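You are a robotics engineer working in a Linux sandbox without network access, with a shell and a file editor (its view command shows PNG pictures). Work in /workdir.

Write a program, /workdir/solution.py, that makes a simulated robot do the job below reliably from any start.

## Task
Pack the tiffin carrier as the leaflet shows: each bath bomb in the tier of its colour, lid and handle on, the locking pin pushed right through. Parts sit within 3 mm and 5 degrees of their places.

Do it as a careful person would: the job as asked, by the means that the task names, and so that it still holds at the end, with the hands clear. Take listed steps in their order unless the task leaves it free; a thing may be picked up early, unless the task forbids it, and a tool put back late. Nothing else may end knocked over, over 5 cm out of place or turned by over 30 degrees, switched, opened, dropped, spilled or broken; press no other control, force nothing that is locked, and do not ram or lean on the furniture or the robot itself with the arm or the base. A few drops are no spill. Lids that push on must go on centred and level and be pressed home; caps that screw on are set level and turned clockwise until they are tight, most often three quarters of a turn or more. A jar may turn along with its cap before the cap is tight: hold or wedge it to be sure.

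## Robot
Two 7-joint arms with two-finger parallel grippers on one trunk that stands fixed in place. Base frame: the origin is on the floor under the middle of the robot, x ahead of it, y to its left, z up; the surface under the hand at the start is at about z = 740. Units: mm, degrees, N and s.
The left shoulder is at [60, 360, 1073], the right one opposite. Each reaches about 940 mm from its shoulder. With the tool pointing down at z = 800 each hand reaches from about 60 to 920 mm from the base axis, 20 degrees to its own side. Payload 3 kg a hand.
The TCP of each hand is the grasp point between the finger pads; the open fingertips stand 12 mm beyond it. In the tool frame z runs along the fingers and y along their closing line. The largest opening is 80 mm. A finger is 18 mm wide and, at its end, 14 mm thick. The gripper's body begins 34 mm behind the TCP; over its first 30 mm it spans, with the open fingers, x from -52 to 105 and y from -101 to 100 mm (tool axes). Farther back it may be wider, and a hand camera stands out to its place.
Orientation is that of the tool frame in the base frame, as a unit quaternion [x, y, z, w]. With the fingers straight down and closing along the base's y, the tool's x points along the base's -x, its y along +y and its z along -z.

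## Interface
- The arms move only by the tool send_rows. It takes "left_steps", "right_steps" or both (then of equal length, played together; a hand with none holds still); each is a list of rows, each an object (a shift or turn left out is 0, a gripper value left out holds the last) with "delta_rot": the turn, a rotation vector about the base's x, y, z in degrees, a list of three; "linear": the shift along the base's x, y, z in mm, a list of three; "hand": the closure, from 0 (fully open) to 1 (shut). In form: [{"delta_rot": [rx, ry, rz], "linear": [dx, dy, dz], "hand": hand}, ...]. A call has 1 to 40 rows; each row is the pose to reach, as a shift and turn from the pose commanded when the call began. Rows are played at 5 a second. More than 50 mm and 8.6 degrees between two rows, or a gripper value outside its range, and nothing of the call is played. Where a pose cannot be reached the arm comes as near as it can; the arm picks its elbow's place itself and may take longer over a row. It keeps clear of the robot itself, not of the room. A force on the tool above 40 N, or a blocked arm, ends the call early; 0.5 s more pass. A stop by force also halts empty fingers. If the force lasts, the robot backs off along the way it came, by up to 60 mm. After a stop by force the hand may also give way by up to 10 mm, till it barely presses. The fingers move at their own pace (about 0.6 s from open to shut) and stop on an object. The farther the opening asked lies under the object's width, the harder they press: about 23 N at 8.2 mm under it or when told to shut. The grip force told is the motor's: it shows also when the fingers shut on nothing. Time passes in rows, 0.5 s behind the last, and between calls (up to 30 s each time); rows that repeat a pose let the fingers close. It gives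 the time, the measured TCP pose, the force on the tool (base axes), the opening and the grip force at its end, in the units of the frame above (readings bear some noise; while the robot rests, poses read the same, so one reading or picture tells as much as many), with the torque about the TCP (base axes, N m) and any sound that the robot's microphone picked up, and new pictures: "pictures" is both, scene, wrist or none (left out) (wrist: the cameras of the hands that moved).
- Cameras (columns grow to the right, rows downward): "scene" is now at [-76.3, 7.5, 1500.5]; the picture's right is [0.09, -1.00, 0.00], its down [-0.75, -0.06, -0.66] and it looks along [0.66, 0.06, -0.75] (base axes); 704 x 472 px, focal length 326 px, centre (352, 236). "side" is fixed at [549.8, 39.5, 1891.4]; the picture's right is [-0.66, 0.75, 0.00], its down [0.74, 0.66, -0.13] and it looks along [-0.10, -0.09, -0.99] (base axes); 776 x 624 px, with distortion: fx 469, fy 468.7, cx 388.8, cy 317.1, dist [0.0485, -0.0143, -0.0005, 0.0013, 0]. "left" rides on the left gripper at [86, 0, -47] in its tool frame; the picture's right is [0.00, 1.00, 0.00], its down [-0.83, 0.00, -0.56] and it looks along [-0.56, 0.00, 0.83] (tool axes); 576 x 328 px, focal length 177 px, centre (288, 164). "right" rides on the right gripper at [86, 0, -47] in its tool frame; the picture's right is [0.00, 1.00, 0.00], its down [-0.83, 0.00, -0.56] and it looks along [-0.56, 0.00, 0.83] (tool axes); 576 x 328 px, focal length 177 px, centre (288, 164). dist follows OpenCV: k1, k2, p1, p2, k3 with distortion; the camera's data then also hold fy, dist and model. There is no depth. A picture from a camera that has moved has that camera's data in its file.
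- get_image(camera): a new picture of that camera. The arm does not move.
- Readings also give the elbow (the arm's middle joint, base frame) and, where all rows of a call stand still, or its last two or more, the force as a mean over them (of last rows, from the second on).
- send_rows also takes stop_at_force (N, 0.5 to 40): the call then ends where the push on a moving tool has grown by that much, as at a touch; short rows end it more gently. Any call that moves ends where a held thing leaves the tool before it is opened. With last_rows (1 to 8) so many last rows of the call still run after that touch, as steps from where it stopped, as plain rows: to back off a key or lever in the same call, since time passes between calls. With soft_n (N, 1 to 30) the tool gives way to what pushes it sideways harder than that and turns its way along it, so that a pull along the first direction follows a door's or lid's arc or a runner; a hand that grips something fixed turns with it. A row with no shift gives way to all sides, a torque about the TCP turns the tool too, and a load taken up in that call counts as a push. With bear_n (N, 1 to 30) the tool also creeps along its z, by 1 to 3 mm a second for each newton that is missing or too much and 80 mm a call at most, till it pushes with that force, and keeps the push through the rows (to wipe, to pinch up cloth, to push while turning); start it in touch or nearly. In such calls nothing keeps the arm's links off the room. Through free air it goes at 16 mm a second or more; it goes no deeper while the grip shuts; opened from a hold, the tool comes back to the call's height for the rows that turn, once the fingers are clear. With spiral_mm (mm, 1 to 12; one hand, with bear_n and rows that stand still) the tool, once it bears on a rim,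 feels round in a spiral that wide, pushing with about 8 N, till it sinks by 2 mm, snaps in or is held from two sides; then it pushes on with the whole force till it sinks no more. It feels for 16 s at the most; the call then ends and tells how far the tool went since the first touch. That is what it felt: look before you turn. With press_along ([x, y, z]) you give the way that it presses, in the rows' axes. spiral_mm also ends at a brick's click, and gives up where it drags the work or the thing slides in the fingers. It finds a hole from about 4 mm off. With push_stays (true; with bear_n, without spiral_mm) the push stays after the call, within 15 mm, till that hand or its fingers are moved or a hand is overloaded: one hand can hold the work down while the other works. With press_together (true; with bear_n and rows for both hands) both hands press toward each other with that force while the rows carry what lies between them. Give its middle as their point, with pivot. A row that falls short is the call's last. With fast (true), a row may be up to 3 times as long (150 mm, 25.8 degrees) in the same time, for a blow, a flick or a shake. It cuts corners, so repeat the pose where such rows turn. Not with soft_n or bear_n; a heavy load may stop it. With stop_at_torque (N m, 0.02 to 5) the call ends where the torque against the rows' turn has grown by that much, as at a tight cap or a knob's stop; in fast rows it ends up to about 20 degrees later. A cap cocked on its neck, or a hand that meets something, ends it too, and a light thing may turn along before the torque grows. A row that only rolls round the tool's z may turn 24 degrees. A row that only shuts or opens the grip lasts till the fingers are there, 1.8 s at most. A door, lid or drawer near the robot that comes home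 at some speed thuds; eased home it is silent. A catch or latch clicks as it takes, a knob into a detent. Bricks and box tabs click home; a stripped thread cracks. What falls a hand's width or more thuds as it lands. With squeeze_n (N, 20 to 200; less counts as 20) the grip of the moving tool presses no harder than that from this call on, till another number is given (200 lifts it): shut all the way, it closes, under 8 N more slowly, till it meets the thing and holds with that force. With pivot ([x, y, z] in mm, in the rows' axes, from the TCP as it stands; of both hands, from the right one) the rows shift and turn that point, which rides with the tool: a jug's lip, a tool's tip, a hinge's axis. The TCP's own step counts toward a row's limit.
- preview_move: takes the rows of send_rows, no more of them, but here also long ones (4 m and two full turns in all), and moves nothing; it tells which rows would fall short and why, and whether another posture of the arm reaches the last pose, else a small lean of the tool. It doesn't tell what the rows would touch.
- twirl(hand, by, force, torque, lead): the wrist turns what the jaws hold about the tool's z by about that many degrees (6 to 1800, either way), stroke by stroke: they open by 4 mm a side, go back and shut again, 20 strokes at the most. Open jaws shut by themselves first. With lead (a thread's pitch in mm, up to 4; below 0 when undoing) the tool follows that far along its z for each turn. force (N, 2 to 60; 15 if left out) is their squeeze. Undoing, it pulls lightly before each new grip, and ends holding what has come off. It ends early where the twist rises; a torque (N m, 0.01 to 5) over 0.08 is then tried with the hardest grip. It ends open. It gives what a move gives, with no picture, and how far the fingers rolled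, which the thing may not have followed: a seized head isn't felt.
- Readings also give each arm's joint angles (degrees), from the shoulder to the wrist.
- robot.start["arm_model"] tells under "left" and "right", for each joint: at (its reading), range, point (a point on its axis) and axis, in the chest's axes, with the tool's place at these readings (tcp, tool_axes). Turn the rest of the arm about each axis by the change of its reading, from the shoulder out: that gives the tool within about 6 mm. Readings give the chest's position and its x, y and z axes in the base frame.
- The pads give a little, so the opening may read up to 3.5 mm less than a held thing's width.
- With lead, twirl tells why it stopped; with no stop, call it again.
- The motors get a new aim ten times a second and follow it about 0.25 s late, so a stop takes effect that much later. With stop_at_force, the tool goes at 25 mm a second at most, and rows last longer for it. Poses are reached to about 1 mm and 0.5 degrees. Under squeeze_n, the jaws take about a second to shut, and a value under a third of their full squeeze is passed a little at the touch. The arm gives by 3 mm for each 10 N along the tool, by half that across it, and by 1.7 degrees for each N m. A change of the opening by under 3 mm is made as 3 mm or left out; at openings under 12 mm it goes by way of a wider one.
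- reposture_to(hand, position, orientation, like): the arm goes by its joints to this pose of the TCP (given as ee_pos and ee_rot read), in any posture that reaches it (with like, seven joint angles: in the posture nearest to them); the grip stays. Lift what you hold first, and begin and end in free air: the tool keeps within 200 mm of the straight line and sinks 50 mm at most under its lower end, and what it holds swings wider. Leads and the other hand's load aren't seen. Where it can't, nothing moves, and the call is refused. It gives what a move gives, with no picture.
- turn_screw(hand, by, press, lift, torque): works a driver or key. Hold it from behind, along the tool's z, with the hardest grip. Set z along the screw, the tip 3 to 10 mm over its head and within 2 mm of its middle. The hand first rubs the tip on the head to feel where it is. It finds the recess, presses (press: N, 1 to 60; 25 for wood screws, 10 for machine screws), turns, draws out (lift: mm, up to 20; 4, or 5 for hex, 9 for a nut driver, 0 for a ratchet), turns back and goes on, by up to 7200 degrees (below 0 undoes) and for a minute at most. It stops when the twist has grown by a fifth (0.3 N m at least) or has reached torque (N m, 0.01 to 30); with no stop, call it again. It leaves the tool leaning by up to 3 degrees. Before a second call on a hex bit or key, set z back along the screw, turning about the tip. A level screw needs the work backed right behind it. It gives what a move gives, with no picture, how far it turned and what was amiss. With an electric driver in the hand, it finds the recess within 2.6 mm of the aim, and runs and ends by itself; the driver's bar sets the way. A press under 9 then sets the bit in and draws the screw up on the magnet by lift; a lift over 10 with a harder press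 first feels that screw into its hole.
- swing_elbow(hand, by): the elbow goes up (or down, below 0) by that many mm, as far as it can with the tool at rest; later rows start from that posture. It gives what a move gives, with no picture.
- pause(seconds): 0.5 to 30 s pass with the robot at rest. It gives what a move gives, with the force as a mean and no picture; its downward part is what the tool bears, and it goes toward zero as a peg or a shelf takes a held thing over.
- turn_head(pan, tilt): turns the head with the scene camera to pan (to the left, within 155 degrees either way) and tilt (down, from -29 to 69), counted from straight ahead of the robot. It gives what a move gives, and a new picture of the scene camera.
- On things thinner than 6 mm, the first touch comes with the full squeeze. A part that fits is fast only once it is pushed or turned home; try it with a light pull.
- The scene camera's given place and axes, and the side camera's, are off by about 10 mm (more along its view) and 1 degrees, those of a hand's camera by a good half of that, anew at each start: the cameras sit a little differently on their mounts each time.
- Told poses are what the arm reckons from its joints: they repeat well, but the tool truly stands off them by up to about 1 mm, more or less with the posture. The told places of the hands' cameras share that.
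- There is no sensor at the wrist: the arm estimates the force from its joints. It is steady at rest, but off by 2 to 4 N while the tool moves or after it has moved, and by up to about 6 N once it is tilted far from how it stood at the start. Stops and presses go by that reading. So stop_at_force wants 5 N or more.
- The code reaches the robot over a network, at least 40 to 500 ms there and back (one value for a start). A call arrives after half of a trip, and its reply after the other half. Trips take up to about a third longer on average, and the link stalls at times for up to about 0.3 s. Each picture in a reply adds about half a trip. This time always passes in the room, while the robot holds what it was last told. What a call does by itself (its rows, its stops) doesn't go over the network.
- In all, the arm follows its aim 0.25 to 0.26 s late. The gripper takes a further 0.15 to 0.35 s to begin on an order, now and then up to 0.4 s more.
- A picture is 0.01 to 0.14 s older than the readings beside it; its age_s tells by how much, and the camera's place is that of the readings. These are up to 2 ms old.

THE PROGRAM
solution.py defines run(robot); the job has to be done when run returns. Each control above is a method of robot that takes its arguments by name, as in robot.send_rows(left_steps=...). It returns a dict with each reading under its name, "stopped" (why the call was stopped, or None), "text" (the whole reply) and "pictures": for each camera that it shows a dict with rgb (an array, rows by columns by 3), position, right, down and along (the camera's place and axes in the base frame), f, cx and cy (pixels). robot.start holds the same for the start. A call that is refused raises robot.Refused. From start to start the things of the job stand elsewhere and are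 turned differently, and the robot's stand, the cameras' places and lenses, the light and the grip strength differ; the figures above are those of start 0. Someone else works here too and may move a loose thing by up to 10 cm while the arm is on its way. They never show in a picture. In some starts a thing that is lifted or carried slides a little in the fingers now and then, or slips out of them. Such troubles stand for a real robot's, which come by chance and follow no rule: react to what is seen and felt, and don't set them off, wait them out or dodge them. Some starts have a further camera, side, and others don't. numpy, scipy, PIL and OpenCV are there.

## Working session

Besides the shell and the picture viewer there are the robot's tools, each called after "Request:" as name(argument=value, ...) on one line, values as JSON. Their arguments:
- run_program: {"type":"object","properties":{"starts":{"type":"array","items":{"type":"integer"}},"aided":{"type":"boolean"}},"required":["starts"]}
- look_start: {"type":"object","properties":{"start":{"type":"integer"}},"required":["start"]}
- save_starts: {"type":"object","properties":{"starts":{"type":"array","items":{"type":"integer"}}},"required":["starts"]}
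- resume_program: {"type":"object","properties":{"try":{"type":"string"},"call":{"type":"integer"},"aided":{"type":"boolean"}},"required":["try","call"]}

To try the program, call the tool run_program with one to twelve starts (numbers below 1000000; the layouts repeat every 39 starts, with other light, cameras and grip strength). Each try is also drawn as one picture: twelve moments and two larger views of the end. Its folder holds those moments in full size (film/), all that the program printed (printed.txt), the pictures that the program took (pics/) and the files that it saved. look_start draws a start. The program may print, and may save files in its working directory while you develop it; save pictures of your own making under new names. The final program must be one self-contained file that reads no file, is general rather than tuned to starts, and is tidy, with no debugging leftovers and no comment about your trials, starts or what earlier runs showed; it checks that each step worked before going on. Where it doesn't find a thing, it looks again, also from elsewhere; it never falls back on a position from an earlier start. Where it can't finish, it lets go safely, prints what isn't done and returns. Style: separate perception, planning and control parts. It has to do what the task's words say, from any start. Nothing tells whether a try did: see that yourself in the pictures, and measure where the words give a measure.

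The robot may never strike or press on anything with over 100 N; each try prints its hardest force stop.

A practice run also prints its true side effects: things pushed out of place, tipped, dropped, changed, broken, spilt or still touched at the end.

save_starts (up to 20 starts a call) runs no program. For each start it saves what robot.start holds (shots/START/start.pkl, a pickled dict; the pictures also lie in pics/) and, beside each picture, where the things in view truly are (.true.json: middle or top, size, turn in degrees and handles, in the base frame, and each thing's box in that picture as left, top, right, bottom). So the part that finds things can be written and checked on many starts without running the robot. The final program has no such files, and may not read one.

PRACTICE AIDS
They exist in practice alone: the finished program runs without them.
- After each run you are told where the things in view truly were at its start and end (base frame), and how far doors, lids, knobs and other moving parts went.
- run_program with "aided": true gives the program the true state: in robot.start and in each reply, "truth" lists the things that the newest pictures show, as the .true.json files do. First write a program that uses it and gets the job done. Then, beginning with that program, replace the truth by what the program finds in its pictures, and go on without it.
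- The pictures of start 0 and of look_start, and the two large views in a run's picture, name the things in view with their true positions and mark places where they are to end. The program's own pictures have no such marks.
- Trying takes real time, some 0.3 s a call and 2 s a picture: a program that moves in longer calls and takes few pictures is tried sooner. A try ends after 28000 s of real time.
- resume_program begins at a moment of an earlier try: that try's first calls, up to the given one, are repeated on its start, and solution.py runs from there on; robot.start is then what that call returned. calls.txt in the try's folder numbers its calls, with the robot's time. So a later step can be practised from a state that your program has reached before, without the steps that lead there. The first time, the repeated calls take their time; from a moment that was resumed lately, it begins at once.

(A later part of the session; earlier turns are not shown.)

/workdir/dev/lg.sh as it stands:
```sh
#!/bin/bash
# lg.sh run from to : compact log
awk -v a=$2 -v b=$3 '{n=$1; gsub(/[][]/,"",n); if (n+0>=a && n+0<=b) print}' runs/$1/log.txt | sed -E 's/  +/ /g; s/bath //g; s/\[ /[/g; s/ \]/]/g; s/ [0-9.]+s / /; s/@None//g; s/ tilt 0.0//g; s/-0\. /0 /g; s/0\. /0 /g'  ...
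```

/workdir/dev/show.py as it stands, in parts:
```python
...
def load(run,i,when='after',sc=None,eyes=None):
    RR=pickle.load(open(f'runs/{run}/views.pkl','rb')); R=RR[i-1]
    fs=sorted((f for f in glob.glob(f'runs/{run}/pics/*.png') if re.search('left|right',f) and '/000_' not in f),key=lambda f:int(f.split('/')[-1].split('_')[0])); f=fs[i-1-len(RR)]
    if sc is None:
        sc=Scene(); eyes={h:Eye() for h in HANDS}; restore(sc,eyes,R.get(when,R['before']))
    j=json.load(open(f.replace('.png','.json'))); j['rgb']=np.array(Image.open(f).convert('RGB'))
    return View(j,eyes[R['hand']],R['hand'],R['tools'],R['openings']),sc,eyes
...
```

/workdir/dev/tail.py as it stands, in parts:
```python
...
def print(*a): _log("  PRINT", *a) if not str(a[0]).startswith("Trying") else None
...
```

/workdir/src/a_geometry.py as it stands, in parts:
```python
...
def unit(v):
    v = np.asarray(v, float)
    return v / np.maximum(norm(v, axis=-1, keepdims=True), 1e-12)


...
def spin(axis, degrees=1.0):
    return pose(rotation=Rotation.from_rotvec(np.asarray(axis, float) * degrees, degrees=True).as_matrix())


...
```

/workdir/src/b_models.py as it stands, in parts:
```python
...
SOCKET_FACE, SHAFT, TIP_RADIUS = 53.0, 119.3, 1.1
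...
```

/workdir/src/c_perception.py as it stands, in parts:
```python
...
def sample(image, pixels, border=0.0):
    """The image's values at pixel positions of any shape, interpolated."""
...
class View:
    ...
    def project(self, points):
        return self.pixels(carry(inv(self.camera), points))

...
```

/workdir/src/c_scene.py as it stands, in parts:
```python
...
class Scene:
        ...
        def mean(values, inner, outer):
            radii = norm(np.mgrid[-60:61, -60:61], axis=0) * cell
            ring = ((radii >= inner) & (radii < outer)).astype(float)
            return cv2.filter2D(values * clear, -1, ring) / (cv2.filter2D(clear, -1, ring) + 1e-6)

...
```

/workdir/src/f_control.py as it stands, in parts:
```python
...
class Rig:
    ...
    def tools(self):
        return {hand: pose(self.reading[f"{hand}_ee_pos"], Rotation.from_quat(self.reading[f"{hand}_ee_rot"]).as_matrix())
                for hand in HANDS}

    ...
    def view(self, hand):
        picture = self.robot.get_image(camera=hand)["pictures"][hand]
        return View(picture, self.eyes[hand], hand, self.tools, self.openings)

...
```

```bash
cd /workdir; dev/lg.sh 028_start11 84 165 'slide True' 230; grep STOPPED runs/028_start11/log.txt; grep -n "" runs/028_start11/calls.txt | sed -n 99,104p | cut -c1-300
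```

```text
[84] pic [25] green bomb@right slip [0 0.2 0.2 0.4 -0.2 -0.] sup 0.81/65 ERR [-0.4 0 -0.7]
[85] grip right 50.8 -> 50.6 0.0
[87] pic [26] green bomb [520.5 239.8 740.] yaw 80.4 sup 0.88/70 ERR [-0.5 -0.2 -0.8]
[87] cpu 5s
[87] ADVANCE green bomb None []
[88] grip left 62 -> 62.0 0.0
[88] route right [520 240 812.] [520 240 852.] [400 -430 1330.]
[91] go right [400 -430 1330.] [0.5 0.5] [11 -34 -14 112 -8 102 -3] dq 22.0
[91] route left [400 430 1330.] [520 240 813.]
[92] go left [520 240 813.] [0.5 0.2] [36 19 -19 141 15 22 -96] dq 21.0
[93] pic [27] green bomb [520.5 241.1 740.] yaw 80.8 sup 0.90/66 ERR [-0.5 1.1 -0.8]
[95] pic [27, 28] green bomb [520.3 241. 740.] yaw 80.4 sup 0.92/140 ERR [-0.7 1. -0.8]
[97] grip left 0 -> 47.3 35.0
[99] pic [29] green bomb@left slip [0.1 0.2 -0.2 0.3 0.8 -0.] sup 0.84/58 ERR [0.5 1.3 0.]
[99] cpu 1s
[99] ADVANCE green bomb left []
[99] route left [520 241. 793.] [520 241. 833.] [621. 341. 860.] [621. 341. 820.]
[101] STOPPED send_rows stopped in row 5 (left hand): the held thing left the tool; the commanded pose is now the 
[101] TROUBLE the left arm was stopped on its way: stopped in row 5 (left hand): the held thing left the tool; the commanded pose is now the measured one
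[101] LOSE green bomb {'name': 'green bomb', 'centre': [479.0, 185.0, 752.0], 'size': [49.0, 49.0, 22.0], 'yaw': 155.0, 'tilt': 2, 'foot_top_z': [740.0, 764.0]}
[101] TROUBLE the green bomb has left the fingers
[101] ADVANCE green bomb None [green bomb]
[101] route left [613. 333. 858.] [565. 333. 892.]
[102] go left [565. 333. 892.] [0.5 0.2] [45 13 -41 136 15 35 -8] dq 42.0
[103] TRUEMOVE green tier [621. 341. 759. 86. 0.] -> [627. 347. 759. 84. 0.] tool [565.7 333.2 892.4]
[103] in_tier 30 green tier False [613.6 333.3] ERR [136.6 150.3 -0.8]
[103] route left [566. 333. 892.] [597. 288. 892.]
[105] go left [597. 288. 892.] [0.7 0.2] [58 23 -50 128 27 40 59] dq 51.0
[106] in_tier 31 green tier False [613.6 333.3] ERR [136.6 150.3 -0.8]
[106] FIND [30, 31] green bomb False ERR [136.6 150.3 -0.8]
[106] route left [597. 289. 892.] [622. 381. 892.]
[109] go left [622. 381. 892.] [0.6 0.1] [21 19 -23 124 12 39 -110] dq 23.0
[110] in_tier 32 green tier False [613.6 333.3] ERR [136.6 150.3 -0.8]
[110] FIND [30, 31, 32] green bomb True ERR [171.6 139.2 -0.8]
[110] cpu 1s
[110] ADVANCE green bomb None []
[111] grip left 13 -> 13.0 0.0
[111] route left [622. 380 892.] [584. 351. 825.]
[112] go left [584. 351. 825.] [0.4 0.2] [22 22 -20 132 16 28 -106] dq 21.0
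[113] pic [33] green tier [625.8 347.7 740.] yaw -95.5 sup 0.89/137 ERR [-1.2 0.7 0.] 0.5
[115] pic [33, 34] green tier [625.6 348. 740.] yaw -95.5 sup 0.88/290 ERR [-1.4 1. 0.] 0.5
[119] grip left 0 -> 3.5 35.5
[121] pic [35] green tier@left slip [-0.9 0 1.6 -0.1 -0.2 -0.6] sup 0.90/139 ERR [-0.2 0.8 -0.7] 0.1
[121] cpu 9s
[121] ADVANCE green bomb None []
[121] route left [578. 352. 805.] [578. 352. 845.] [519. 218. 807.]
[123] go left [519. 218. 807.] [0.7 0.4] [53 23 -31 139 31 24 -6] dq 36.0
[123] align [520 260 775.]
[124] pic [36] green tier@left slip [-1.3 -0.2 1.3 0.1 -0.2 -0.7] sup 0.88/141 ERR [0 0.2 -0.8] -0.2 T1
[124] left [-0.9 1. -0.2 0.4 -0.1 0.2]
[126] pic [37] green tier@left slip [-1.2 -0.3 0.9 0.1 -0.2 -0.8] sup 0.87/137 ERR [-0.3 0.7 -0.7] -0.3 T1
[127] grip left 8.0 -> 9.0 0.1
[129] pic [38] green tier [520.2 259.1 740.] yaw -0.3 sup 0.92/140 ERR [-0.8 0.1 0.] -0.3
[129] cpu 4s
[129] ADVANCE green bomb None []
[130] grip left 62 -> 61.8 0.0
[130] route left [519. 218. 826.] [649. 322. 813.]
[131] go left [649. 322. 813.] [0.5 0.1] [36 36 -32 116 31 36 -22] dq 32.0
[132] FIND [39] green bomb False ERR [171.6 139.2 -0.8]
[132] LOSE green bomb {'name': 'green bomb', 'centre': [477.0, 183.0, 751.0], 'size': [49.0, 49.0, 22.0], 'yaw': 160.0, 'tilt': 0, 'foot_top_z': [740.0, 762.0]}
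[132] TROUBLE the green bomb isn't where it was
[132] ADVANCE green bomb None [green bomb]
[132] route left [649. 322. 813.] [600 322. 892.]
[133] go left [600 322. 892.] [0.3 0.3] [46 20 -41 128 21 39 -11] dq 42.0
[134] in_tier 40 green tier False [648.6 322.2] ERR [171.6 139.2 -0.8]
[134] route left [600 322. 892.] [632. 277. 932.] [632. 277. 892.]
[136] go left [632. 277. 892.] [0.6 0.2] [57 30 -50 120 33 45 56] dq 50.0
[137] in_tier 41 green tier False [648.6 322.2] ERR [171.6 139.2 -0.8]
[137] FIND [40, 41] green bomb False ERR [171.6 139.2 -0.8]
[137] route left [632. 276. 892.] [632. 276. 932.] [657. 370 892.]
[140] go left [657. 370 892.] [0.4 0.3] [21 24 -22 117 13 42 -110] dq 22.0
[141] FIND [40, 41, 42] green bomb False ERR [171.6 139.2 -0.8]
[141] route left [657. 370 892.] [400 430 1330.]
[143] go left [400 430 1330.] [0.7 0.5] [12 -34 -15 112 -9 102 -2] dq 24.0
[143] route right [400 -430 1330.] [585. 213. 1008.]
[146] go right [585. 213. 1008.] [0.5 0.2] [41 51 13 51 -10 79 -9] dq 13.0
[147] in_tier 43 pink tier False [648.6 322.2] ERR [171.6 139.2 -0.8]
[147] FIND [40, 41, 42, 43] green bomb False ERR [171.6 139.2 -0.8]
[147] route right [585. 212. 1008.] [552. 241. 1008.]
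[149] go right [552. 241. 1008.] [0.4 0.3] [45 50 10 52 -8 78 14] dq 10.0
[150] in_tier 44 green tier False [648.6 322.2] ERR [171.6 139.2 -0.8]
[150] FIND [40, 41, 42, 43, 44] green bomb True ERR [-0.5 0.3 -0.8]
[150] cpu 2s
[150] ADVANCE green bomb None []
[151] grip left 62 -> 61.8 0.0
[151] route right [552. 241. 1008.] [400 -430 1330.]
[153] go right [400 -430 1330.] [0.8 0.3] [16 -35 -17 111 -10 102 0] dq 28.0
[153] route left [401. 430 1330.] [477. 183. 853.] [477. 183. 813.]
[155] go left [477. 183. 813.] [0.4 0.4] [20 15 3 146 -2 19 43] dq 4.0
[156] pic [45] green bomb [477.1 183.8 740.] yaw 78.6 sup 0.86/66 ERR [0.1 0.8 -0.8]
[158] pic [45, 46] green bomb [477. 183.8 740.] yaw 78.4 sup 0.87/136 ERR [0 0.8 -0.8]
[160] grip left 0 -> 47.7 35.1
[162] pic [47] green bomb@left slip [0.2 -0.5 0.3 0 -0.9 0.] sup 0.78/49 ERR [0.5 0.2 -0.5]
[162] cpu 2s
[162] ADVANCE green bomb left []
[162] route left [478. 184. 794.] [478. 184. 834.] [520 259. 860.] [520 259. 820.]
[165] go left [520 259. 820.] [0.4 0.3] [12 16 0 142 1 23 32] dq 1.0
[165] align [0 0 62.]
[101]   STOPPED send_rows stopped in row 5 (left hand): the held thing left the tool; the commanded pose is now the 
[363]   STOPPED send_rows stopped in row 11 (left hand): the force on the tool changed by as much as was asked; the 
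[420]   STOPPED send_rows stopped in row 5 (left hand): the force on the tool changed by as much as was asked; the c
99:99 242.4 s get_image
100:100 244.6 s send_rows
101:101 246.2 s send_rows
102:102 250.4 s send_rows
103:103 250.8 s get_image
104:104 254.0 s send_rows
```

```bash
cd /workdir; ls runs/028_start24/film | head -20; grep STOPPED runs/028_start24/log.txt | head -2; python - <<'E'
from PIL import Image
import glob
fs=sorted(glob.glob('runs/028_start24/film/*'))
print(Image.open(fs[0]).size)
ims=[Image.open(f).convert('RGB') for f in fs[6:10]]
w,h=ims[0].size
c=Image.new('RGB',(2*w,2*h))
for i,im in enumerate(ims): c.paste(im,((i%2)*w,(i//2)*h))
c.thumbnail((1500,1100)); c.save('dev/m0.png')
E
```

```text
00_0s.png
01_19s.png
02_33s.png
03_52s.png
04_99s.png
05_111s.png
06_133s.png
07_155s.png
08_186s.png
09_217s.png
10_244s.png
11_283s.png
[77]   STOPPED send_rows stopped in row 8 (left hand): the arm was blocked (hand on something outside); the command
[87]   STOPPED send_rows stopped in row 8 (left hand): the arm was blocked (hand on something outside); the command
(640, 400)
```

View /workdir/dev/m0.png

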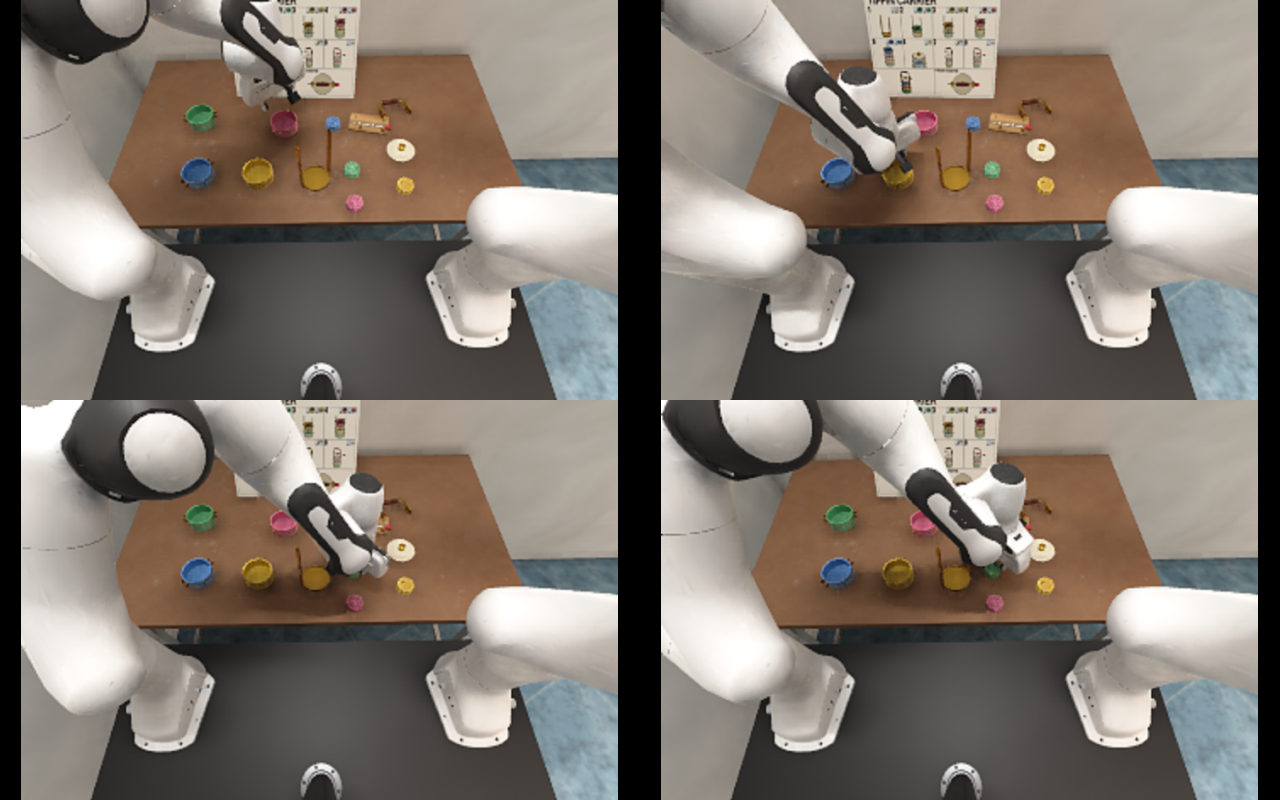

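```bash
cd /workdir; dev/lg.sh 028_start37 170 265 'slide True\|route\|cpu' 210
```

```text
[170] pic [50] pink bomb [393.8 25.9 740.] yaw 90.8 sup 0.92/67 ERR [-0.2 -0.1 -0.8]
[172] pic [50, 51] pink bomb [394. 26.1 740.] yaw 91.0 sup 0.94/143 ERR [0 0.1 -0.8]
[174] grip left 0 -> 48.2 25.2
[176] pic [52] pink bomb@left slip [0.3 0.2 -0.3 1. 1.5 0.] sup 0.77/59 ERR [-0.2 -0.1 -0.8]
[176] ADVANCE pink bomb left []
[177] STOPPED send_rows stopped in row 6 (left hand): the held thing left the tool; the commanded pose is now the 
[177] SOUND ['heard: thud']
[177] TROUBLE the left arm was stopped on its way: stopped in row 6 (left hand): the held thing left the tool; the commanded pose is now the measured one
[177] LOSE pink bomb {'name': 'pink bomb', 'centre': [311.0, 92.0, 759.0], 'size': [49.0, 49.0, 22.0], 'yaw': 116.0, 'tilt': 161, 'foot_top_z': [740.0, 778.0]}
[177] TROUBLE the pink bomb has left the fingers
[177] ADVANCE pink bomb None [pink bomb]
[178] go left [345. 26. 892.] [0.2 0.2] [26 0 24 149 0 30 50] dq 24.0
[181] go left [438. 9. 892.] [0.1 0.2] [8 13 34 134 -13 36 -148] dq 35.0
[182] FIND [53, 54] pink bomb True ERR [1.1 1.7 -0.8] T180
[182] ADVANCE pink bomb None []
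[183] grip left 62 -> 62.4 0.1
[184] go left [305. 101. 813.] [0.3 0.1] [17 6 26 163 -12 12 -76] dq 29.0
[185] pic [55] pink bomb [302.4 97.4 740.] yaw 49.1 sup 0.58/64 ERR [-1.6 -1.6 -0.8] T180
[187] pic [55, 56] pink bomb [302.3 96.8 740.] yaw 49.1 sup 0.67/138 ERR [-1.7 -2.2 -0.8] T180
[189] grip left 0 -> 47.6 24.6
[191] pic [57] pink bomb@left slip [0.4 -0.1 -0.4 0.5 -0.7 0.] sup 0.86/59 ERR [-1.6 -1.9 0.3] T180
[191] ADVANCE pink bomb left []
[194] go left [630 295. 820.] [0.7 0.2] [-3 28 9 122 -10 30 -112] dq 10.0
[194] align [0 0 62.]
[195] pic [58] pink tier [630 295.7 740.] yaw -85.0 sup 0.76/115 ERR [0 -0.3 0.] 0.0
[195] left [-0.3 0.2 -0.6 -0.1 0 -0.1]
[197] pic [59] pink tier [630.2 295.8 740.] yaw -85.1 sup 0.70/159 ERR [0.2 -0.2 0.] -0.1
[197] at [-0.1 0.3 13.8]
[198] grip left 50.7 -> 50.5 0.0
[200] grip left 40 -> 39.6 0.2
[202] pic [60] pink tier [629.9 295.8 740.] yaw -84.5 sup 0.83/145 ERR [-0.1 -0.2 0.] -0.5
[202] in_tier 60 pink tier False [0 0.] ERR [-1.1 -2.2 -0.8] T180
[203] go left [655. 298. 838.] [0.3 0.2] [-13 34 20 108 -12 51 -162] dq 19.0
[204] pic [60, 61] pink tier [629.5 295.6 740.] yaw -84.5 sup 0.84/285 ERR [-0.5 -0.4 0.] -0.5
[204] in_tier 61 pink tier False [0 0.] ERR [-1.5 -2.4 -0.8] T180
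[207] go left [606. 302. 838.] [0.8 0.2] [15 21 -8 134 15 16 -21] dq 11.0
[208] pic [60, 61, 62] pink tier [629.7 295.8 740.] yaw -84.4 sup 0.86/420 ERR [-0.3 -0.2 0.] -0.4
[208] in_tier 62 pink tier False [0 0.] ERR [-1.3 -2.2 -0.8] T180
[209] go left [655. 302. 838.] [0.8 0.3] [-14 34 21 108 -11 50 -153] dq 19.0
[210] pic [60, 61, 62, 63] pink tier [629.7 295.7 740.] yaw -84.4 sup 0.86/559 ERR [-0.3 -0.3 0.] -0.4
[210] in_tier 63 pink tier False [0 0.] ERR [-1.3 -2.3 -0.8] T180
[210] LOSE pink bomb {'name': 'pink bomb', 'centre': [631.0, 298.0, 758.0], 'size': [49.0, 49.0, 22.0], 'yaw': 133.0, 'tilt': 180, 'foot_top_z': [747.0, 769.0]}
[210] TROUBLE the pink bomb isn't where it was
[210] ADVANCE pink bomb None [pink bomb]
[215] go left [582. 296. 892.] [0.3 0.3] [4 12 2 132 -1 35 8] dq 3.0
[216] in_tier 64 pink tier False [629.7 295.7] ERR [-1.3 -2.3 -7.8] T180
[216] in_tier 64 blue tier False [629.7 295.7] ERR [-1.3 -2.3 -7.8] T180
[218] go left [593. 265. 892.] [0.4 0.4] [10 14 0 129 0 36 50] dq 0.0
[219] in_tier 65 pink tier False [629.7 295.7] ERR [-1.3 -2.3 -7.8] T180
[219] FIND [64, 65] pink bomb False ERR [-1.3 -2.3 -7.8] T180
[223] go left [638. 343. 892.] [0.5 0.3] [-9 20 10 121 -6 40 -94] dq 10.0
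[224] in_tier 66 pink tier False [629.7 295.7] ERR [-1.3 -2.3 -7.8] T180
[224] FIND [64, 65, 66] pink bomb False ERR [-1.3 -2.3 -7.8] T180
[227] go left [400 430 1330.] [0.4 0.4] [-22 -33 6 112 4 101 -16] dq 10.0
[231] go right [520 232. 1008.] [0.7 0.4] [34 45 28 66 -20 74 31] dq 28.0
[232] FIND [64, 65, 66, 67] pink bomb True ERR [-20.1 -3.6 -7.8] T180
[232] ADVANCE pink bomb None []
[233] grip left 13 -> 12.6 0.2
[236] go right [400 -430 1330.] [0.7 0.3] [-5 -33 -4 112 -2 101 -9] dq 6.0
[237] go left [672. 300 825.] [0.2 0.3] [-5 33 11 112 -10 36 -72] dq 11.0
[238] pic [68] pink tier [630.2 295.7 740.] yaw -84.4 sup 0.83/129 ERR [0.2 -0.3 0.] -0.4
[240] pic [68, 69] pink tier [629.9 295.6 740.] yaw -84.5 sup 0.82/277 ERR [-0.1 -0.4 0.] -0.5
[243] STOPPED send_rows stopped in row 3 (left hand): the force on the tool changed by as much as was asked; the c
[243] slide False miss [-0.5 0.2 -11. 0.2 -0.2 -0.2] F [-0.4 0.9 1.4]
[244] grip left 0 -> 3.4 24.9
[246] TRUEMOVE pink bomb [631. 298. 758. 133. 180.] -> [637. 299. 793. 132. 180.] tool [677.5 300.2 815.7]
[246] pic [70] pink tier@left slip [0.1 0 11.2 0 0.1 -0.2] sup 0.71/140 ERR [-0.3 -0.7 -0.5] -0.6
[246] ADVANCE pink bomb None []
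[250] go left [420 142. 816.] [0.7 0.2] [5 12 23 152 -16 18 42] dq 27.0
[250] align [420 100 775.]
[251] TRUEMOVE pink bomb [637. 299. 793. 132. 180.] -> [415. 102. 793. -144. 180.] tool [419.6 141.6 816.6]
[251] pic [71] pink tier@left slip [0.3 -0.2 11.6 -0.4 0 -0.] sup 0.78/141 ERR [0.1 -0.5 -0.2] -0.3
[251] left [0.9 0.4 0.2 -0.3 0 0.3]
[253] TRUEMOVE pink bomb [415. 102. 793. -144. 180.] -> [416. 102. 758. -144. 180.] tool [420.3 141.6 781.9]
[253] pic [72] pink tier@left slip [0 0.2 11.5 -0.6 0.2 -0.1] sup 0.75/140 ERR [0.1 -0.2 0.1] -0.2
[254] grip left 7.9 -> 8.7 0.1
[256] pic [73] pink tier [419.8 99.8 740.] yaw -0.1 sup 0.85/133 ERR [-0.2 -0.2 0.] -0.1
[256] ADVANCE pink bomb None []
[257] grip left 62 -> 62.4 0.1
[260] go left [611. 294. 813.] [0.4 0.5] [-8 27 14 125 -13 29 36] dq 15.0
[261] FIND [74] pink bomb False ERR [194.9 192.4 -7.8] T180
[261] LOSE pink bomb {'name': 'pink bomb', 'centre': [416.0, 102.0, 758.0], 'size': [49.0, 49.0, 22.0], 'yaw': -144.0, 'tilt': 180, 'foot_top_z': [747.0, 769.0]}
[261] TROUBLE the pink bomb isn't where it was
[261] ADVANCE pink bomb None [pink bomb]
[265] go left [563. 294. 892.] [0.4 0.3] [-12 10 19 136 -6 34 11] dq 19.0
```

```bash
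cd /workdir; cat > dev/t_off.py <<'E'
import pickle,sys,numpy as np
for run in sys.argv[1:]:
    RR=pickle.load(open(f'runs/{run}/views.pkl','rb'))
    for c in ('green','yellow','pink','blue'):
        out=[];last=None
        for R in RR:
            t=R['truth']; b=t.get(c+' bath bomb'); ti=t.get(c+' tier')
            if not(b and ti): continue
            d=np.array(b['centre'])-ti['centre']
            if np.linalg.norm(d)>20: continue
            y=np.radians(ti['yaw']); l=(round(d[0]*np.cos(y)+d[1]*np.sin(y)),round(-d[0]*np.sin(y)+d[1]*np.cos(y)))
            par=R['before']['things'][c+' tier'][0][:1]
            if last is None or par!=last[0] or np.hypot(l[0]-last[1][0],l[1]-last[1][1])>1.5: out.append(f"{R['calls']}{par}{l[0]},{l[1]}"); last=(par,l)
        print(run[4:],c,*out)
E
python dev/t_off.py 028_start7 028_start16 028_start30 027_start1 027_start2; ls start0/pics; ls shots | head -50 | tr '\n' ' '
```

```text
start7 green 78N1,1 94l0,2 109f0,4
start7 yellow 127N0,0 143r0,0 157f0,7
start7 pink 176N0,0 192l-1,0 208f-1,5
start7 blue 227N0,0 243r0,1 260f0,5
start16 green 80N-1,1 97l0,1 110f-1,1
start16 yellow 127N-1,-1 143l0,1 149l-2,1 158f-1,4
start16 pink 175N-1,0 191l0,0 204f0,5
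start16 blue 225N0,-1 243r-1,0 258f-2,6
start30 green 80N0,0 97l0,0 109f1,-5
start30 yellow 127N-1,1 143l0,0 158f-1,5
start30 pink 175N0,1 191l-1,0 206f-1,6
start30 blue 223N0,0 240l-1,1 257f-1,4
start1 green 81N0,-1 95l0,-1 109f0,0
start1 yellow 126N0,-1 144r0,-2 161f-1,-2
start1 pink 183N0,0 201r0,-1 215f0,0
start1 blue 232N-1,-1 252r-1,1 269f-1,1
start2 green 100N1,-1 118l1,-1 131f0,-1
start2 yellow 158N1,1 173r0,2 188f0,2
start2 pink 207N2,0 225l2,3 241f1,2
start2 blue 263N1,1 279r0,0 292f1,1
000_left.json
000_left.png
000_right.json
000_right.png
000_scene.json
000_scene.png
000_side.json
000_side.png
0 1 10 11 12 13 14 15 16 17 18 19 2 20 21 22 23 24 25 26 27 28 29 3 30 31 32 33 34 35 36 37 38 4 5 6 7 8 9 
```

View /workdir/start0/pics/000_scene.png

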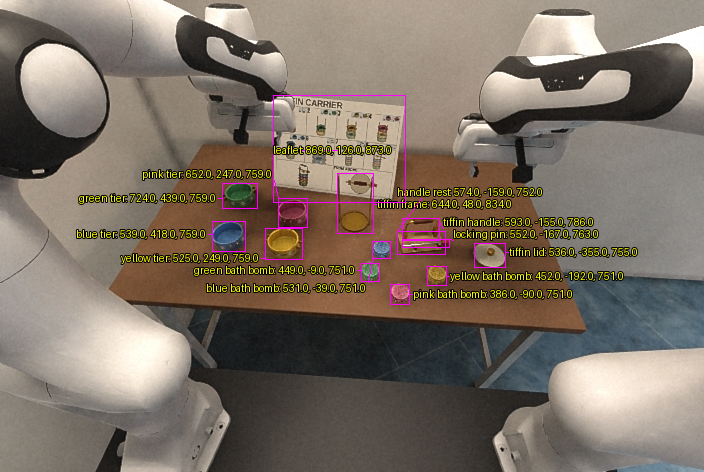

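```bash
cd /workdir; ls shots/5 shots/5/pics; python - <<'E'
import json,glob,numpy as np,cv2
from PIL import Image,ImageDraw
ims=[]
for s in range(39):
    f=glob.glob(f'shots/{s}/pics/*scene.png')[0]
    j=json.load(open(f.replace('.png','.json'))); t=json.load(open(f.replace('.png','.true.json')))
    t=t if isinstance(t,list) else t.get('things',list(t.values()))
    L=[x for x in t if x['name']=='leaflet']
    if not L: print(s,'none'); continue
    L=L[0]; b=L['box'] if 'box' in L else L[[k for k in L if 'box' in k][0]]
    im=Image.open(f).convert('RGB').crop((b[0],b[1],b[2],b[1]+0.72*(b[3]-b[1]))).resize((250,150),Image.LANCZOS)
    ImageDraw.Draw(im).text((2,138),str(s),fill=(255,0,0)); ims.append(im)
c=Image.new('RGB',(250*6,150*7))
for i,im in enumerate(ims): c.paste(im,((i%6)*250,(i//6)*150))
c.save('dev/m0.png')
E
```

```text
shots/5:
pics
start.pkl

shots/5/pics:
000_left.json
000_left.png
000_left.true.json
000_right.json
000_right.png
000_right.true.json
000_scene.json
000_scene.png
000_scene.true.json
000_side.json
000_side.png
000_side.true.json
3 none
6 none
18 none
26 none
30 none
```

View /workdir/dev/m0.png

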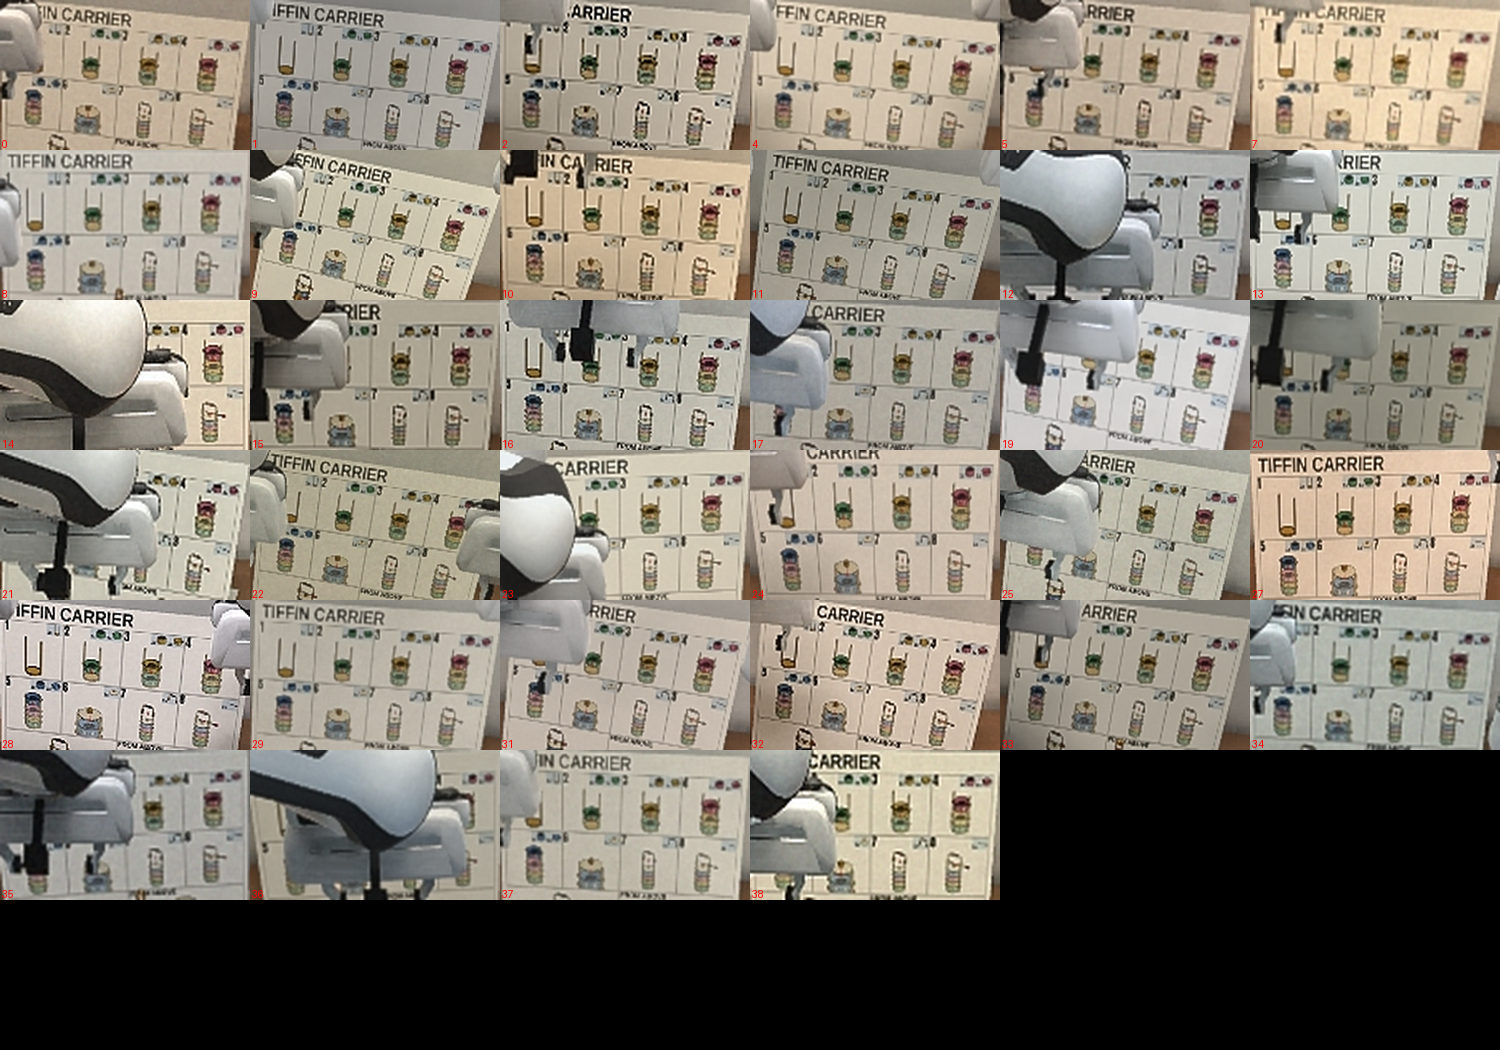

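```bash
cd /workdir; for r in runs/02[6-8]_*; do grep -B1 -A3 "STOPPED.*held thing" $r/log.txt | grep -E "route|STOPPED|LOSE" | sed -E "s/  +/ /g; s/send_rows stopped in//; s/the held.*//; s/'name.*'centre'//; s/'size.*'yaw'//; s/'foot.*//" | sed "s|^|${r#runs/} |"; done; cat dev/t_plan.py; cat dev/common.py | head -50
```

```text
027_start1 [234] STOPPED  row 1 (right hand): 
027_start4 [179] STOPPED  row 3 (left hand): 
027_start4 [179] LOSE pink bath bomb {: [314.0, -46.0, 751.0], : -1.0, 'tilt': 0, 
027_start6 [209] route left [478. -2. 800.] [478. -2. 840.] [724. 353. 976.] [724. 353. 826.]
027_start6 [211] STOPPED  row 4 (left hand): 
027_start6 [211] LOSE pink bath bomb {: [518.0, 55.0, 751.0], : 119.0, 'tilt': 0, 
027_start7 [214] route left [574. 186. 819.] [574. 186. 969.] [ 501. -3. 1068.] [501. -3. 978.]
027_start7 [217] STOPPED  row 1 (left hand): 
027_start7 [217] LOSE pink tier {: [457.0, -74.0, 759.0], : 141.0, 'tilt': 0, 
027_start7 [268] route right [ 428. -138. 799.] [ 428. -138. 1019.] [321. 357. 866.] [321. 357. 826.]
027_start7 [271] STOPPED  row 3 (right hand): 
027_start7 [271] LOSE blue bath bomb {: [318.0, 359.0, 758.0], : -7.0, 'tilt': 0, 
028_start11 [99] route left [520. 241. 793.] [520. 241. 833.] [621. 341. 860.] [621. 341. 820.]
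028_start11 [101] STOPPED  row 5 (left hand): 
028_start11 [101] LOSE green bath bomb {: [479.0, 185.0, 752.0], : 155.0, 'tilt': 2, 
028_start37 [176] route left [394. 26. 793.] [394. 26. 943.] [ 630. 296. 1040.] [630. 296. 820.]
028_start37 [177] STOPPED  row 6 (left hand): 
028_start37 [177] LOSE pink bath bomb {: [311.0, 92.0, 759.0], : 116.0, 'tilt': 161, 
exec(open('/workdir/dev/common.py').read())
class R: pass
def from_truth(sc,s,flip=0):
    T=truth(s)
    for t in sc.things:
        tr=T.get(t.name)
        if tr is None: continue
        yaw=tr['yaw']+(180 if t is sc.pin else 0); rot=spin(Z,yaw)
        if t is sc.handle and tr['tilt']>45: rot=rot@spin(Z,180*flip)@spin(X,92.5)
        if t is sc.pin: rot=rot@spin(Y,tr['tilt'])
        mid=(t.corners.min(0)+t.corners.max(0))/2
        t.pose=pose(np.array(tr['centre'])-carry(rot,mid))@rot
        if not t.perches: t.pose[2,3]=TABLE
        else: t.pose[2,3]+=max(0,TABLE-carry(t.pose,t.corners)[:,2].min())
def setup(s,flip=0):
    r=R(); r.start=pickle.load(open(f'shots/{s}/start.pkl','rb')); rig=Rig(r); sc=Scene(); from_truth(sc,s,flip); return rig,sc,Planner(rig,sc)
def short(t): return t.name[0]+t.name.split()[-1][:3]
def plan_all(rig,sc,pl,only=None):
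    o=[]
    for st in leaflet_steps(sc):
        t0=time.time(); tag=''
        if only is None or only(st):
          for k in range(3):
            c=pl.taking(st,[])
            if not c: tag+=' **NONE**'; break
            part,h,g=c; t=part.placed(rig.tools)@g.tool; rig.reading=dict(rig.reading); rig.reading[h+'_ee_pos']=t[:3,3]; rig.reading[h+'_ee_rot']=Rotation.from_matrix(t[:3,:3]).as_quat()
            part.parent,part.pose=h,inv(g.tool); d=pl.putting(st,g)
            if not d: tag+=' **NOPUT**'; break
            part.parent,part.pose=d[0].target,d[1][-1]
            if d[0] is st: tag+=f' {h[0]}{g.cost:.0f}'*int(bool(tag) or g.cost>3.5); break
            tag+=f' via({short(part)},{h[0]}{g.cost:.0f})'
        dt=time.time()-t0
        if tag or dt>8: o.append(short(st.part)+tag+(f" {dt:.0f}s" if dt>8 else ''))
        st.part.parent,st.part.pose=st.target,st.ways[0][-1]
    return ' | '.join(o)
def disturb(sc,rng,t):
    others=KDTree(np.vstack([carry(x.pose,x.cloud)[::5,:2] for x in sc.known() if x is not t]))
    for _ in range(100):
        a=rng.uniform(0,6.28); d=rng.uniform(50,100); P=shift(d*np.cos(a),d*np.sin(a))@t.pose@spin(Z,rng.uniform(-20,20))
        if t.perches: P=shift(*P[:2,3],TABLE)@spin(Z,bearing(P[:,0]))@t.stances[0]
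        if others.query(carry(P,t.cloud)[::5,:2])[0].min()>15 and P[0,3]>290: t.pose=P; return
if 't_plan' in sys.argv[0]:
  for a in sys.argv[1:]:
    if 'r' in a:
        n=int(a[1:]); rng=np.random.default_rng(n); rig,sc,pl=setup(n%39); t=sc.frame if n%3==0 else sc.parts[rng.integers(12)]; disturb(sc,rng,t)
        r=plan_all(rig,sc,pl,lambda st: t in st[:2] or t is sc.frame)
        if r: print(a,t,t.placed(rig.tools)[:2,3].round() if t is sc.frame else '',r,flush=True)
    else:
        r=plan_all(*setup(int(a.strip('f')),'f' in a))
        if r: print(a,r,flush=True)
import sys,glob,json,pickle,time,os,re
os.environ.setdefault('OMP_NUM_THREADS','1'); os.environ.setdefault('OPENBLAS_NUM_THREADS','1')
for f in sorted(glob.glob('/workdir/src/[a-f]_*.py')): exec(compile(open(f).read(),f,'exec'))
from PIL import Image, ImageDraw
cv2.setNumThreads(1)
np.set_printoptions(suppress=True,linewidth=200,precision=2)
MOUNT0=pose((85.8,0,-47.7),np.array([[0,1,0],[-0.8263,0,-0.5632],[-0.5632,0,0.8263]]).T)
def LV(f,eyes,opening=80):
    j=json.load(open(f.replace('.png','.json'))); j['rgb']=np.array(Image.open(f).convert('RGB')); h='left' if 'left' in f else 'right'
    v=View(j,eyes[h],h,{},{h:opening}); v.tools[h]=v.told@inv(MOUNT0); v.name=f; return v
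def truth(s):
    T={}
    for f in glob.glob(f'/workdir/shots/{s%39}/pics/*.true.json'):
        for t in json.load(open(f))['things']: T[t['name'].replace('tiffin ','')]=t
    return T
def summary(thing,placed):
    c=carry(placed,(thing.corners.min(0)+thing.corners.max(0))/2); return c,bearing(placed[:,0]),angle_between(placed[:3,2],Z)
def overlay(v,scene,things,sc=3,pad=12,gain=1.4,full=False):
    cs=[Contour(v,t,scene.known()) for t in things if t.known]; cs=[c for c in cs if len(c)]
    im=cv2.resize(np.clip(v.rgb*gain,0,255).astype(np.uint8),None,fx=sc,fy=sc,interpolation=cv2.INTER_CUBIC); A=[]
    for c in cs:
        px=v.project(carry(v.place(c.thing),c.local)); o,w=c.measure(2); A.append(px)
        for p,oo,ww in zip(px,o,w): cv2.circle(im,tuple(((p+.5)*sc-.5).round().astype(int)),1 if sc>1.6 else 0,(0,255,255) if ww>.25 and abs(oo)<1.3 else (255,0,0),-1)
    if A and not full:
        A=np.vstack(A); a=np.maximum((A.min(0)-pad)*sc,0).astype(int); b=((A.max(0)+pad)*sc).astype(int); im=im[a[1]:b[1],a[0]:b[0]]
    return Image.fromarray(im).rotate(180)
def sheet(ims,cols,out='/workdir/dev/m0.png'):
    rows=[ims[i:i+cols] for i in range(0,len(ims),cols)]
    W=Image.new('RGB',(max(sum(i.width+4 for i in r) for r in rows),sum(max(i.height for i in r)+4 for r in rows))); y=0
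    for r in rows:
        x=0
        for i in r: W.paste(i,(x,y)); x+=i.width+4
        y+=max(i.height for i in r)+4
    W.save(out)
```

```bash
cd /workdir; sed -n 180,205p src/e_planning.py
```

```text
    def room(self, hand, without=None, parked=True):
        """What the hand has to keep clear of, with the other arm parked or where it is."""
        mate = other(hand)
        joints = self.posture(mate, parking(mate)) if parked else self.rig.joints(mate)
        return Room(self.kinematics[hand], self.obstacles(without or hand), self.kinematics[mate].spheres(joints))

    def route(self, hand, end):
        solids, load = hand_solids(self.rig.openings[hand]), self.scene.held()
        if load and load.parent == hand:
            solids = solids + [Solid("load", carry(load.pose, load.corners))]
        return self.room(hand, parked=False).route(self.rig.tools[hand], end, solids)

    def goal(self, step, stop):
        """Where the part is at a stop, in the base frame."""
        return stop if step.target is None else step.target.placed(self.rig.tools) @ stop

    def way_out(self, step):
        """The shift that draws the part straight back from its target, to some way behind its last free stop."""
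        placed = step.part.placed(self.rig.tools)
        way = min(step.ways, key=lambda way: offset(step.part, placed, self.goal(step, way[-1])))
        free, seat = (self.goal(step, way[index])[:3, 3] for index in (step.free - 1, -1))
        return unit(free - seat) * max(0, (free - placed[:3, 3]) @ unit(free - seat) + 11)

    def taking(self, step, failed):
        """What to take next for the step, with which hand and how. If the step's target stands badly, it is that."""
```

```bash
cd /workdir; cat > dev/t_tip.py <<'E'
exec(open('/workdir/dev/show.py').read())
def tip_scores(view,pin,cone=5.0,tipr=0.6,cap=0.12):
    tool=view.tools[pin.parent]
    pitches=np.arange(-12,12,0.1)
    frames=tool@np.array([spin(Y,p)@pin.pose for p in pitches])
    xs=np.arange(SHAFT-cone-8,SHAFT+8,0.5)
    out=np.zeros(len(pitches))
    logs=np.log(cv2.GaussianBlur(view.rgb,(0,0),0.5)+10)
    for side in (1,-1):
        def px(x,r):
            L=np.column_stack([x,side*r+0*x,0*x,1+0*x]); return view.project((frames@L.T).transpose(0,2,1)[...,:3])
        def ev(x,r,slope):
            at=px(x,r); t=unit(px(x+0.1,r+0.1*slope)-at); n=t[...,::-1]*(1,-1)
            g=lambda d: norm(sample(logs,at+d)-sample(logs,at-d),axis=-1)
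            return np.clip((g(n)-g(t))/cap,0,1).mean(1)
        a=np.linspace(SHAFT-cone-6,SHAFT-cone,8); b=np.linspace(SHAFT-cone+1,SHAFT-0.5,8); c=np.linspace(SHAFT-cone+2.5,SHAFT+4,8)
        out+=ev(a,2.3,0)+1.5*ev(b,2.3+(tipr-2.3)*(b-SHAFT+cone)/cone,(tipr-2.3)/cone)-ev(c,2.3,0)
    return pitches,out
if 't_tip' in sys.argv[0]:
  for run in sys.argv[1:]:
    RR=pickle.load(open(f'runs/{run}/views.pkl','rb')); o=[]; ref=None
    for R in RR:
        st=R.get('after',R['before'])
        if st['things']['locking pin'][0]!=R['hand']: continue
        v,sc,_=load(run,R['index']); pin=sc.pin
        if ref is None: ref=pin.pose
        pin.pose=ref
        p,s=tip_scores(v,pin); k=s.argmax(); second=s[np.abs(p-p[k])>1.5].max()
        o.append(f"{p[k]:.1f}({s[k]:.1f}/{second:.1f})")
    print(run,*o)
E
python dev/t_tip.py 028_start7 028_start16 028_start11 028_start30 027_start1 027_start2 027_start4 027_start5 027_start6 026_start3
```

```text
028_start7 0.3(4.0/2.8) -0.9(3.9/2.8) -1.4(3.7/2.9) -2.6(3.3/3.3) -0.5(3.7/3.3) -1.1(4.0/3.2) -1.2(4.7/3.9) -1.3(3.8/3.3) -1.3(3.6/3.0) -1.6(3.2/2.9) -1.5(3.9/2.6) -0.4(4.1/2.6) -0.7(4.4/3.2) -0.7(4.1/2.7) -1.2(4.5/3.0) -0.5(3.8/3.5) -1.8(4.1/2.9) -0.9(4.4/2.6) -1.4(3.8/2.6) -0.1(4.5/3.7) -1.0(4.0/2.9) -1.0(4.1/2.1)
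028_start16 0.6(3.9/3.1) -1.1(3.6/3.1) 1.3(3.3/3.2) 0.4(3.6/2.9) -1.1(3.5/2.8) 1.1(3.3/2.7) 0.8(3.9/3.4) 0.2(3.5/2.4) 0.9(3.3/3.0) -0.8(2.8/2.3) 0.3(3.5/2.7) 0.6(3.4/3.3) -0.1(2.9/2.3) 0.2(3.3/3.0) 0.5(3.8/2.5) -0.4(3.3/2.8) -0.6(3.1/2.7) -1.5(3.6/3.2) -0.8(3.6/2.7) 0.2(4.1/2.9) -0.2(2.8/2.5) -0.9(3.6/2.8) -1.0(3.5/2.5) 2.1(3.2/2.9) -0.3(3.7/2.6)
028_start11 -0.4(4.1/3.0) -0.7(4.1/3.4) -0.6(4.2/2.8) -9.9(3.5/3.5) -0.6(4.3/3.6) -0.4(4.1/2.9) -0.4(3.7/3.5) -0.7(4.0/3.2) -1.0(4.3/3.5) -0.7(3.8/2.9) -0.7(4.3/3.7) -0.2(3.6/2.8) -0.5(4.2/3.3) -0.7(4.1/2.8) -0.3(3.6/2.8) -0.7(3.8/3.7) -0.8(4.2/2.9) -0.6(4.0/2.7) -0.5(3.8/3.2) -0.8(3.7/2.6) -0.8(3.7/3.4) -1.4(3.6/3.3) -0.5(4.0/2.9) -0.7(4.0/3.4) -0.8(3.6/2.9) -5.1(3.9/3.6) -1.2(4.2/3.3) -0.7(3.9/2.6) -11.7(2.7/2.5)
028_start30 0.3(4.6/2.8) 0.7(3.8/3.0) 1.0(4.3/3.0) 0.8(4.5/3.0) 0.8(4.2/3.3) 1.0(4.5/3.1) 1.6(4.0/2.9) 0.9(4.2/3.2) 0.6(3.1/2.8) 0.7(3.7/3.2) 1.3(4.1/3.1) -0.2(3.4/2.8) -8.3(3.3/3.0) -7.5(2.9/2.8) 2.3(3.0/2.8) -3.4(1.7/1.1)
027_start1 0.2(4.4/3.7) 1.3(3.7/2.8) -1.1(2.9/2.8) 2.0(3.3/3.0) -1.7(3.5/2.9) 2.3(3.5/3.1) 2.4(3.1/2.8) 0.8(3.2/2.5) -3.8(2.8/2.4) 0.6(4.2/3.3) 1.0(3.4/2.7) -11.8(2.6/2.1)
027_start2 0.3(4.8/3.7) 0.5(3.8/3.5) 1.9(3.8/3.6) 0.2(3.5/2.5) 0.7(3.7/2.8) -0.2(3.1/3.1) -7.5(2.5/2.0) 0.2(3.4/3.0) -0.0(3.5/3.5) -0.3(1.9/1.8)
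027_start4 0.8(4.3/3.1) 0.7(2.7/2.5) 1.4(3.4/2.9) 0.8(3.7/2.6) 0.8(3.4/2.8) 1.1(4.0/2.8) 0.9(3.9/2.7) 0.4(3.3/2.9) 0.6(3.5/2.9) 0.4(3.4/3.0) -11.7(3.2/3.1) 0.8(4.1/3.0) -4.4(3.2/2.6) 0.7(4.1/2.8) 0.8(3.7/2.8) -8.6(3.0/2.0)
027_start5 0.3(4.1/3.2) -0.0(4.4/2.8) 0.1(3.7/3.5) -0.2(3.7/2.7) -0.1(4.3/2.3) -0.0(4.2/3.2) 0.1(3.9/2.8) -3.8(4.2/3.4) 0.1(4.0/2.6) -2.5(3.7/3.5) -8.0(3.7/2.0)
027_start6 0.6(3.8/3.0) 1.4(3.8/2.7) -2.0(3.0/2.9) 1.2(3.7/2.5) -0.1(3.3/2.9) -2.9(3.4/2.7) 0.9(3.4/2.0) 0.7(3.7/2.6) -5.5(2.2/1.9)
026_start3 0.8(3.8/2.7) 0.7(3.5/3.3) -0.0(3.6/3.4) -0.0(3.7/2.2) 1.1(3.8/3.4) 0.6(3.9/3.2) -0.4(3.6/3.0) -0.3(4.3/3.1) -5.9(3.3/3.3) 0.3(3.4/3.4) -6.9(3.5/3.5) 0.4(3.3/3.2) -0.0(3.4/2.7) -6.5(3.4/3.1) -5.5(3.5/3.2) -8.5(3.8/3.4) -5.2(3.0/2.9) -1.0(2.3/2.3) -6.9(3.5/3.4) 5.1(1.2/1.1)
```

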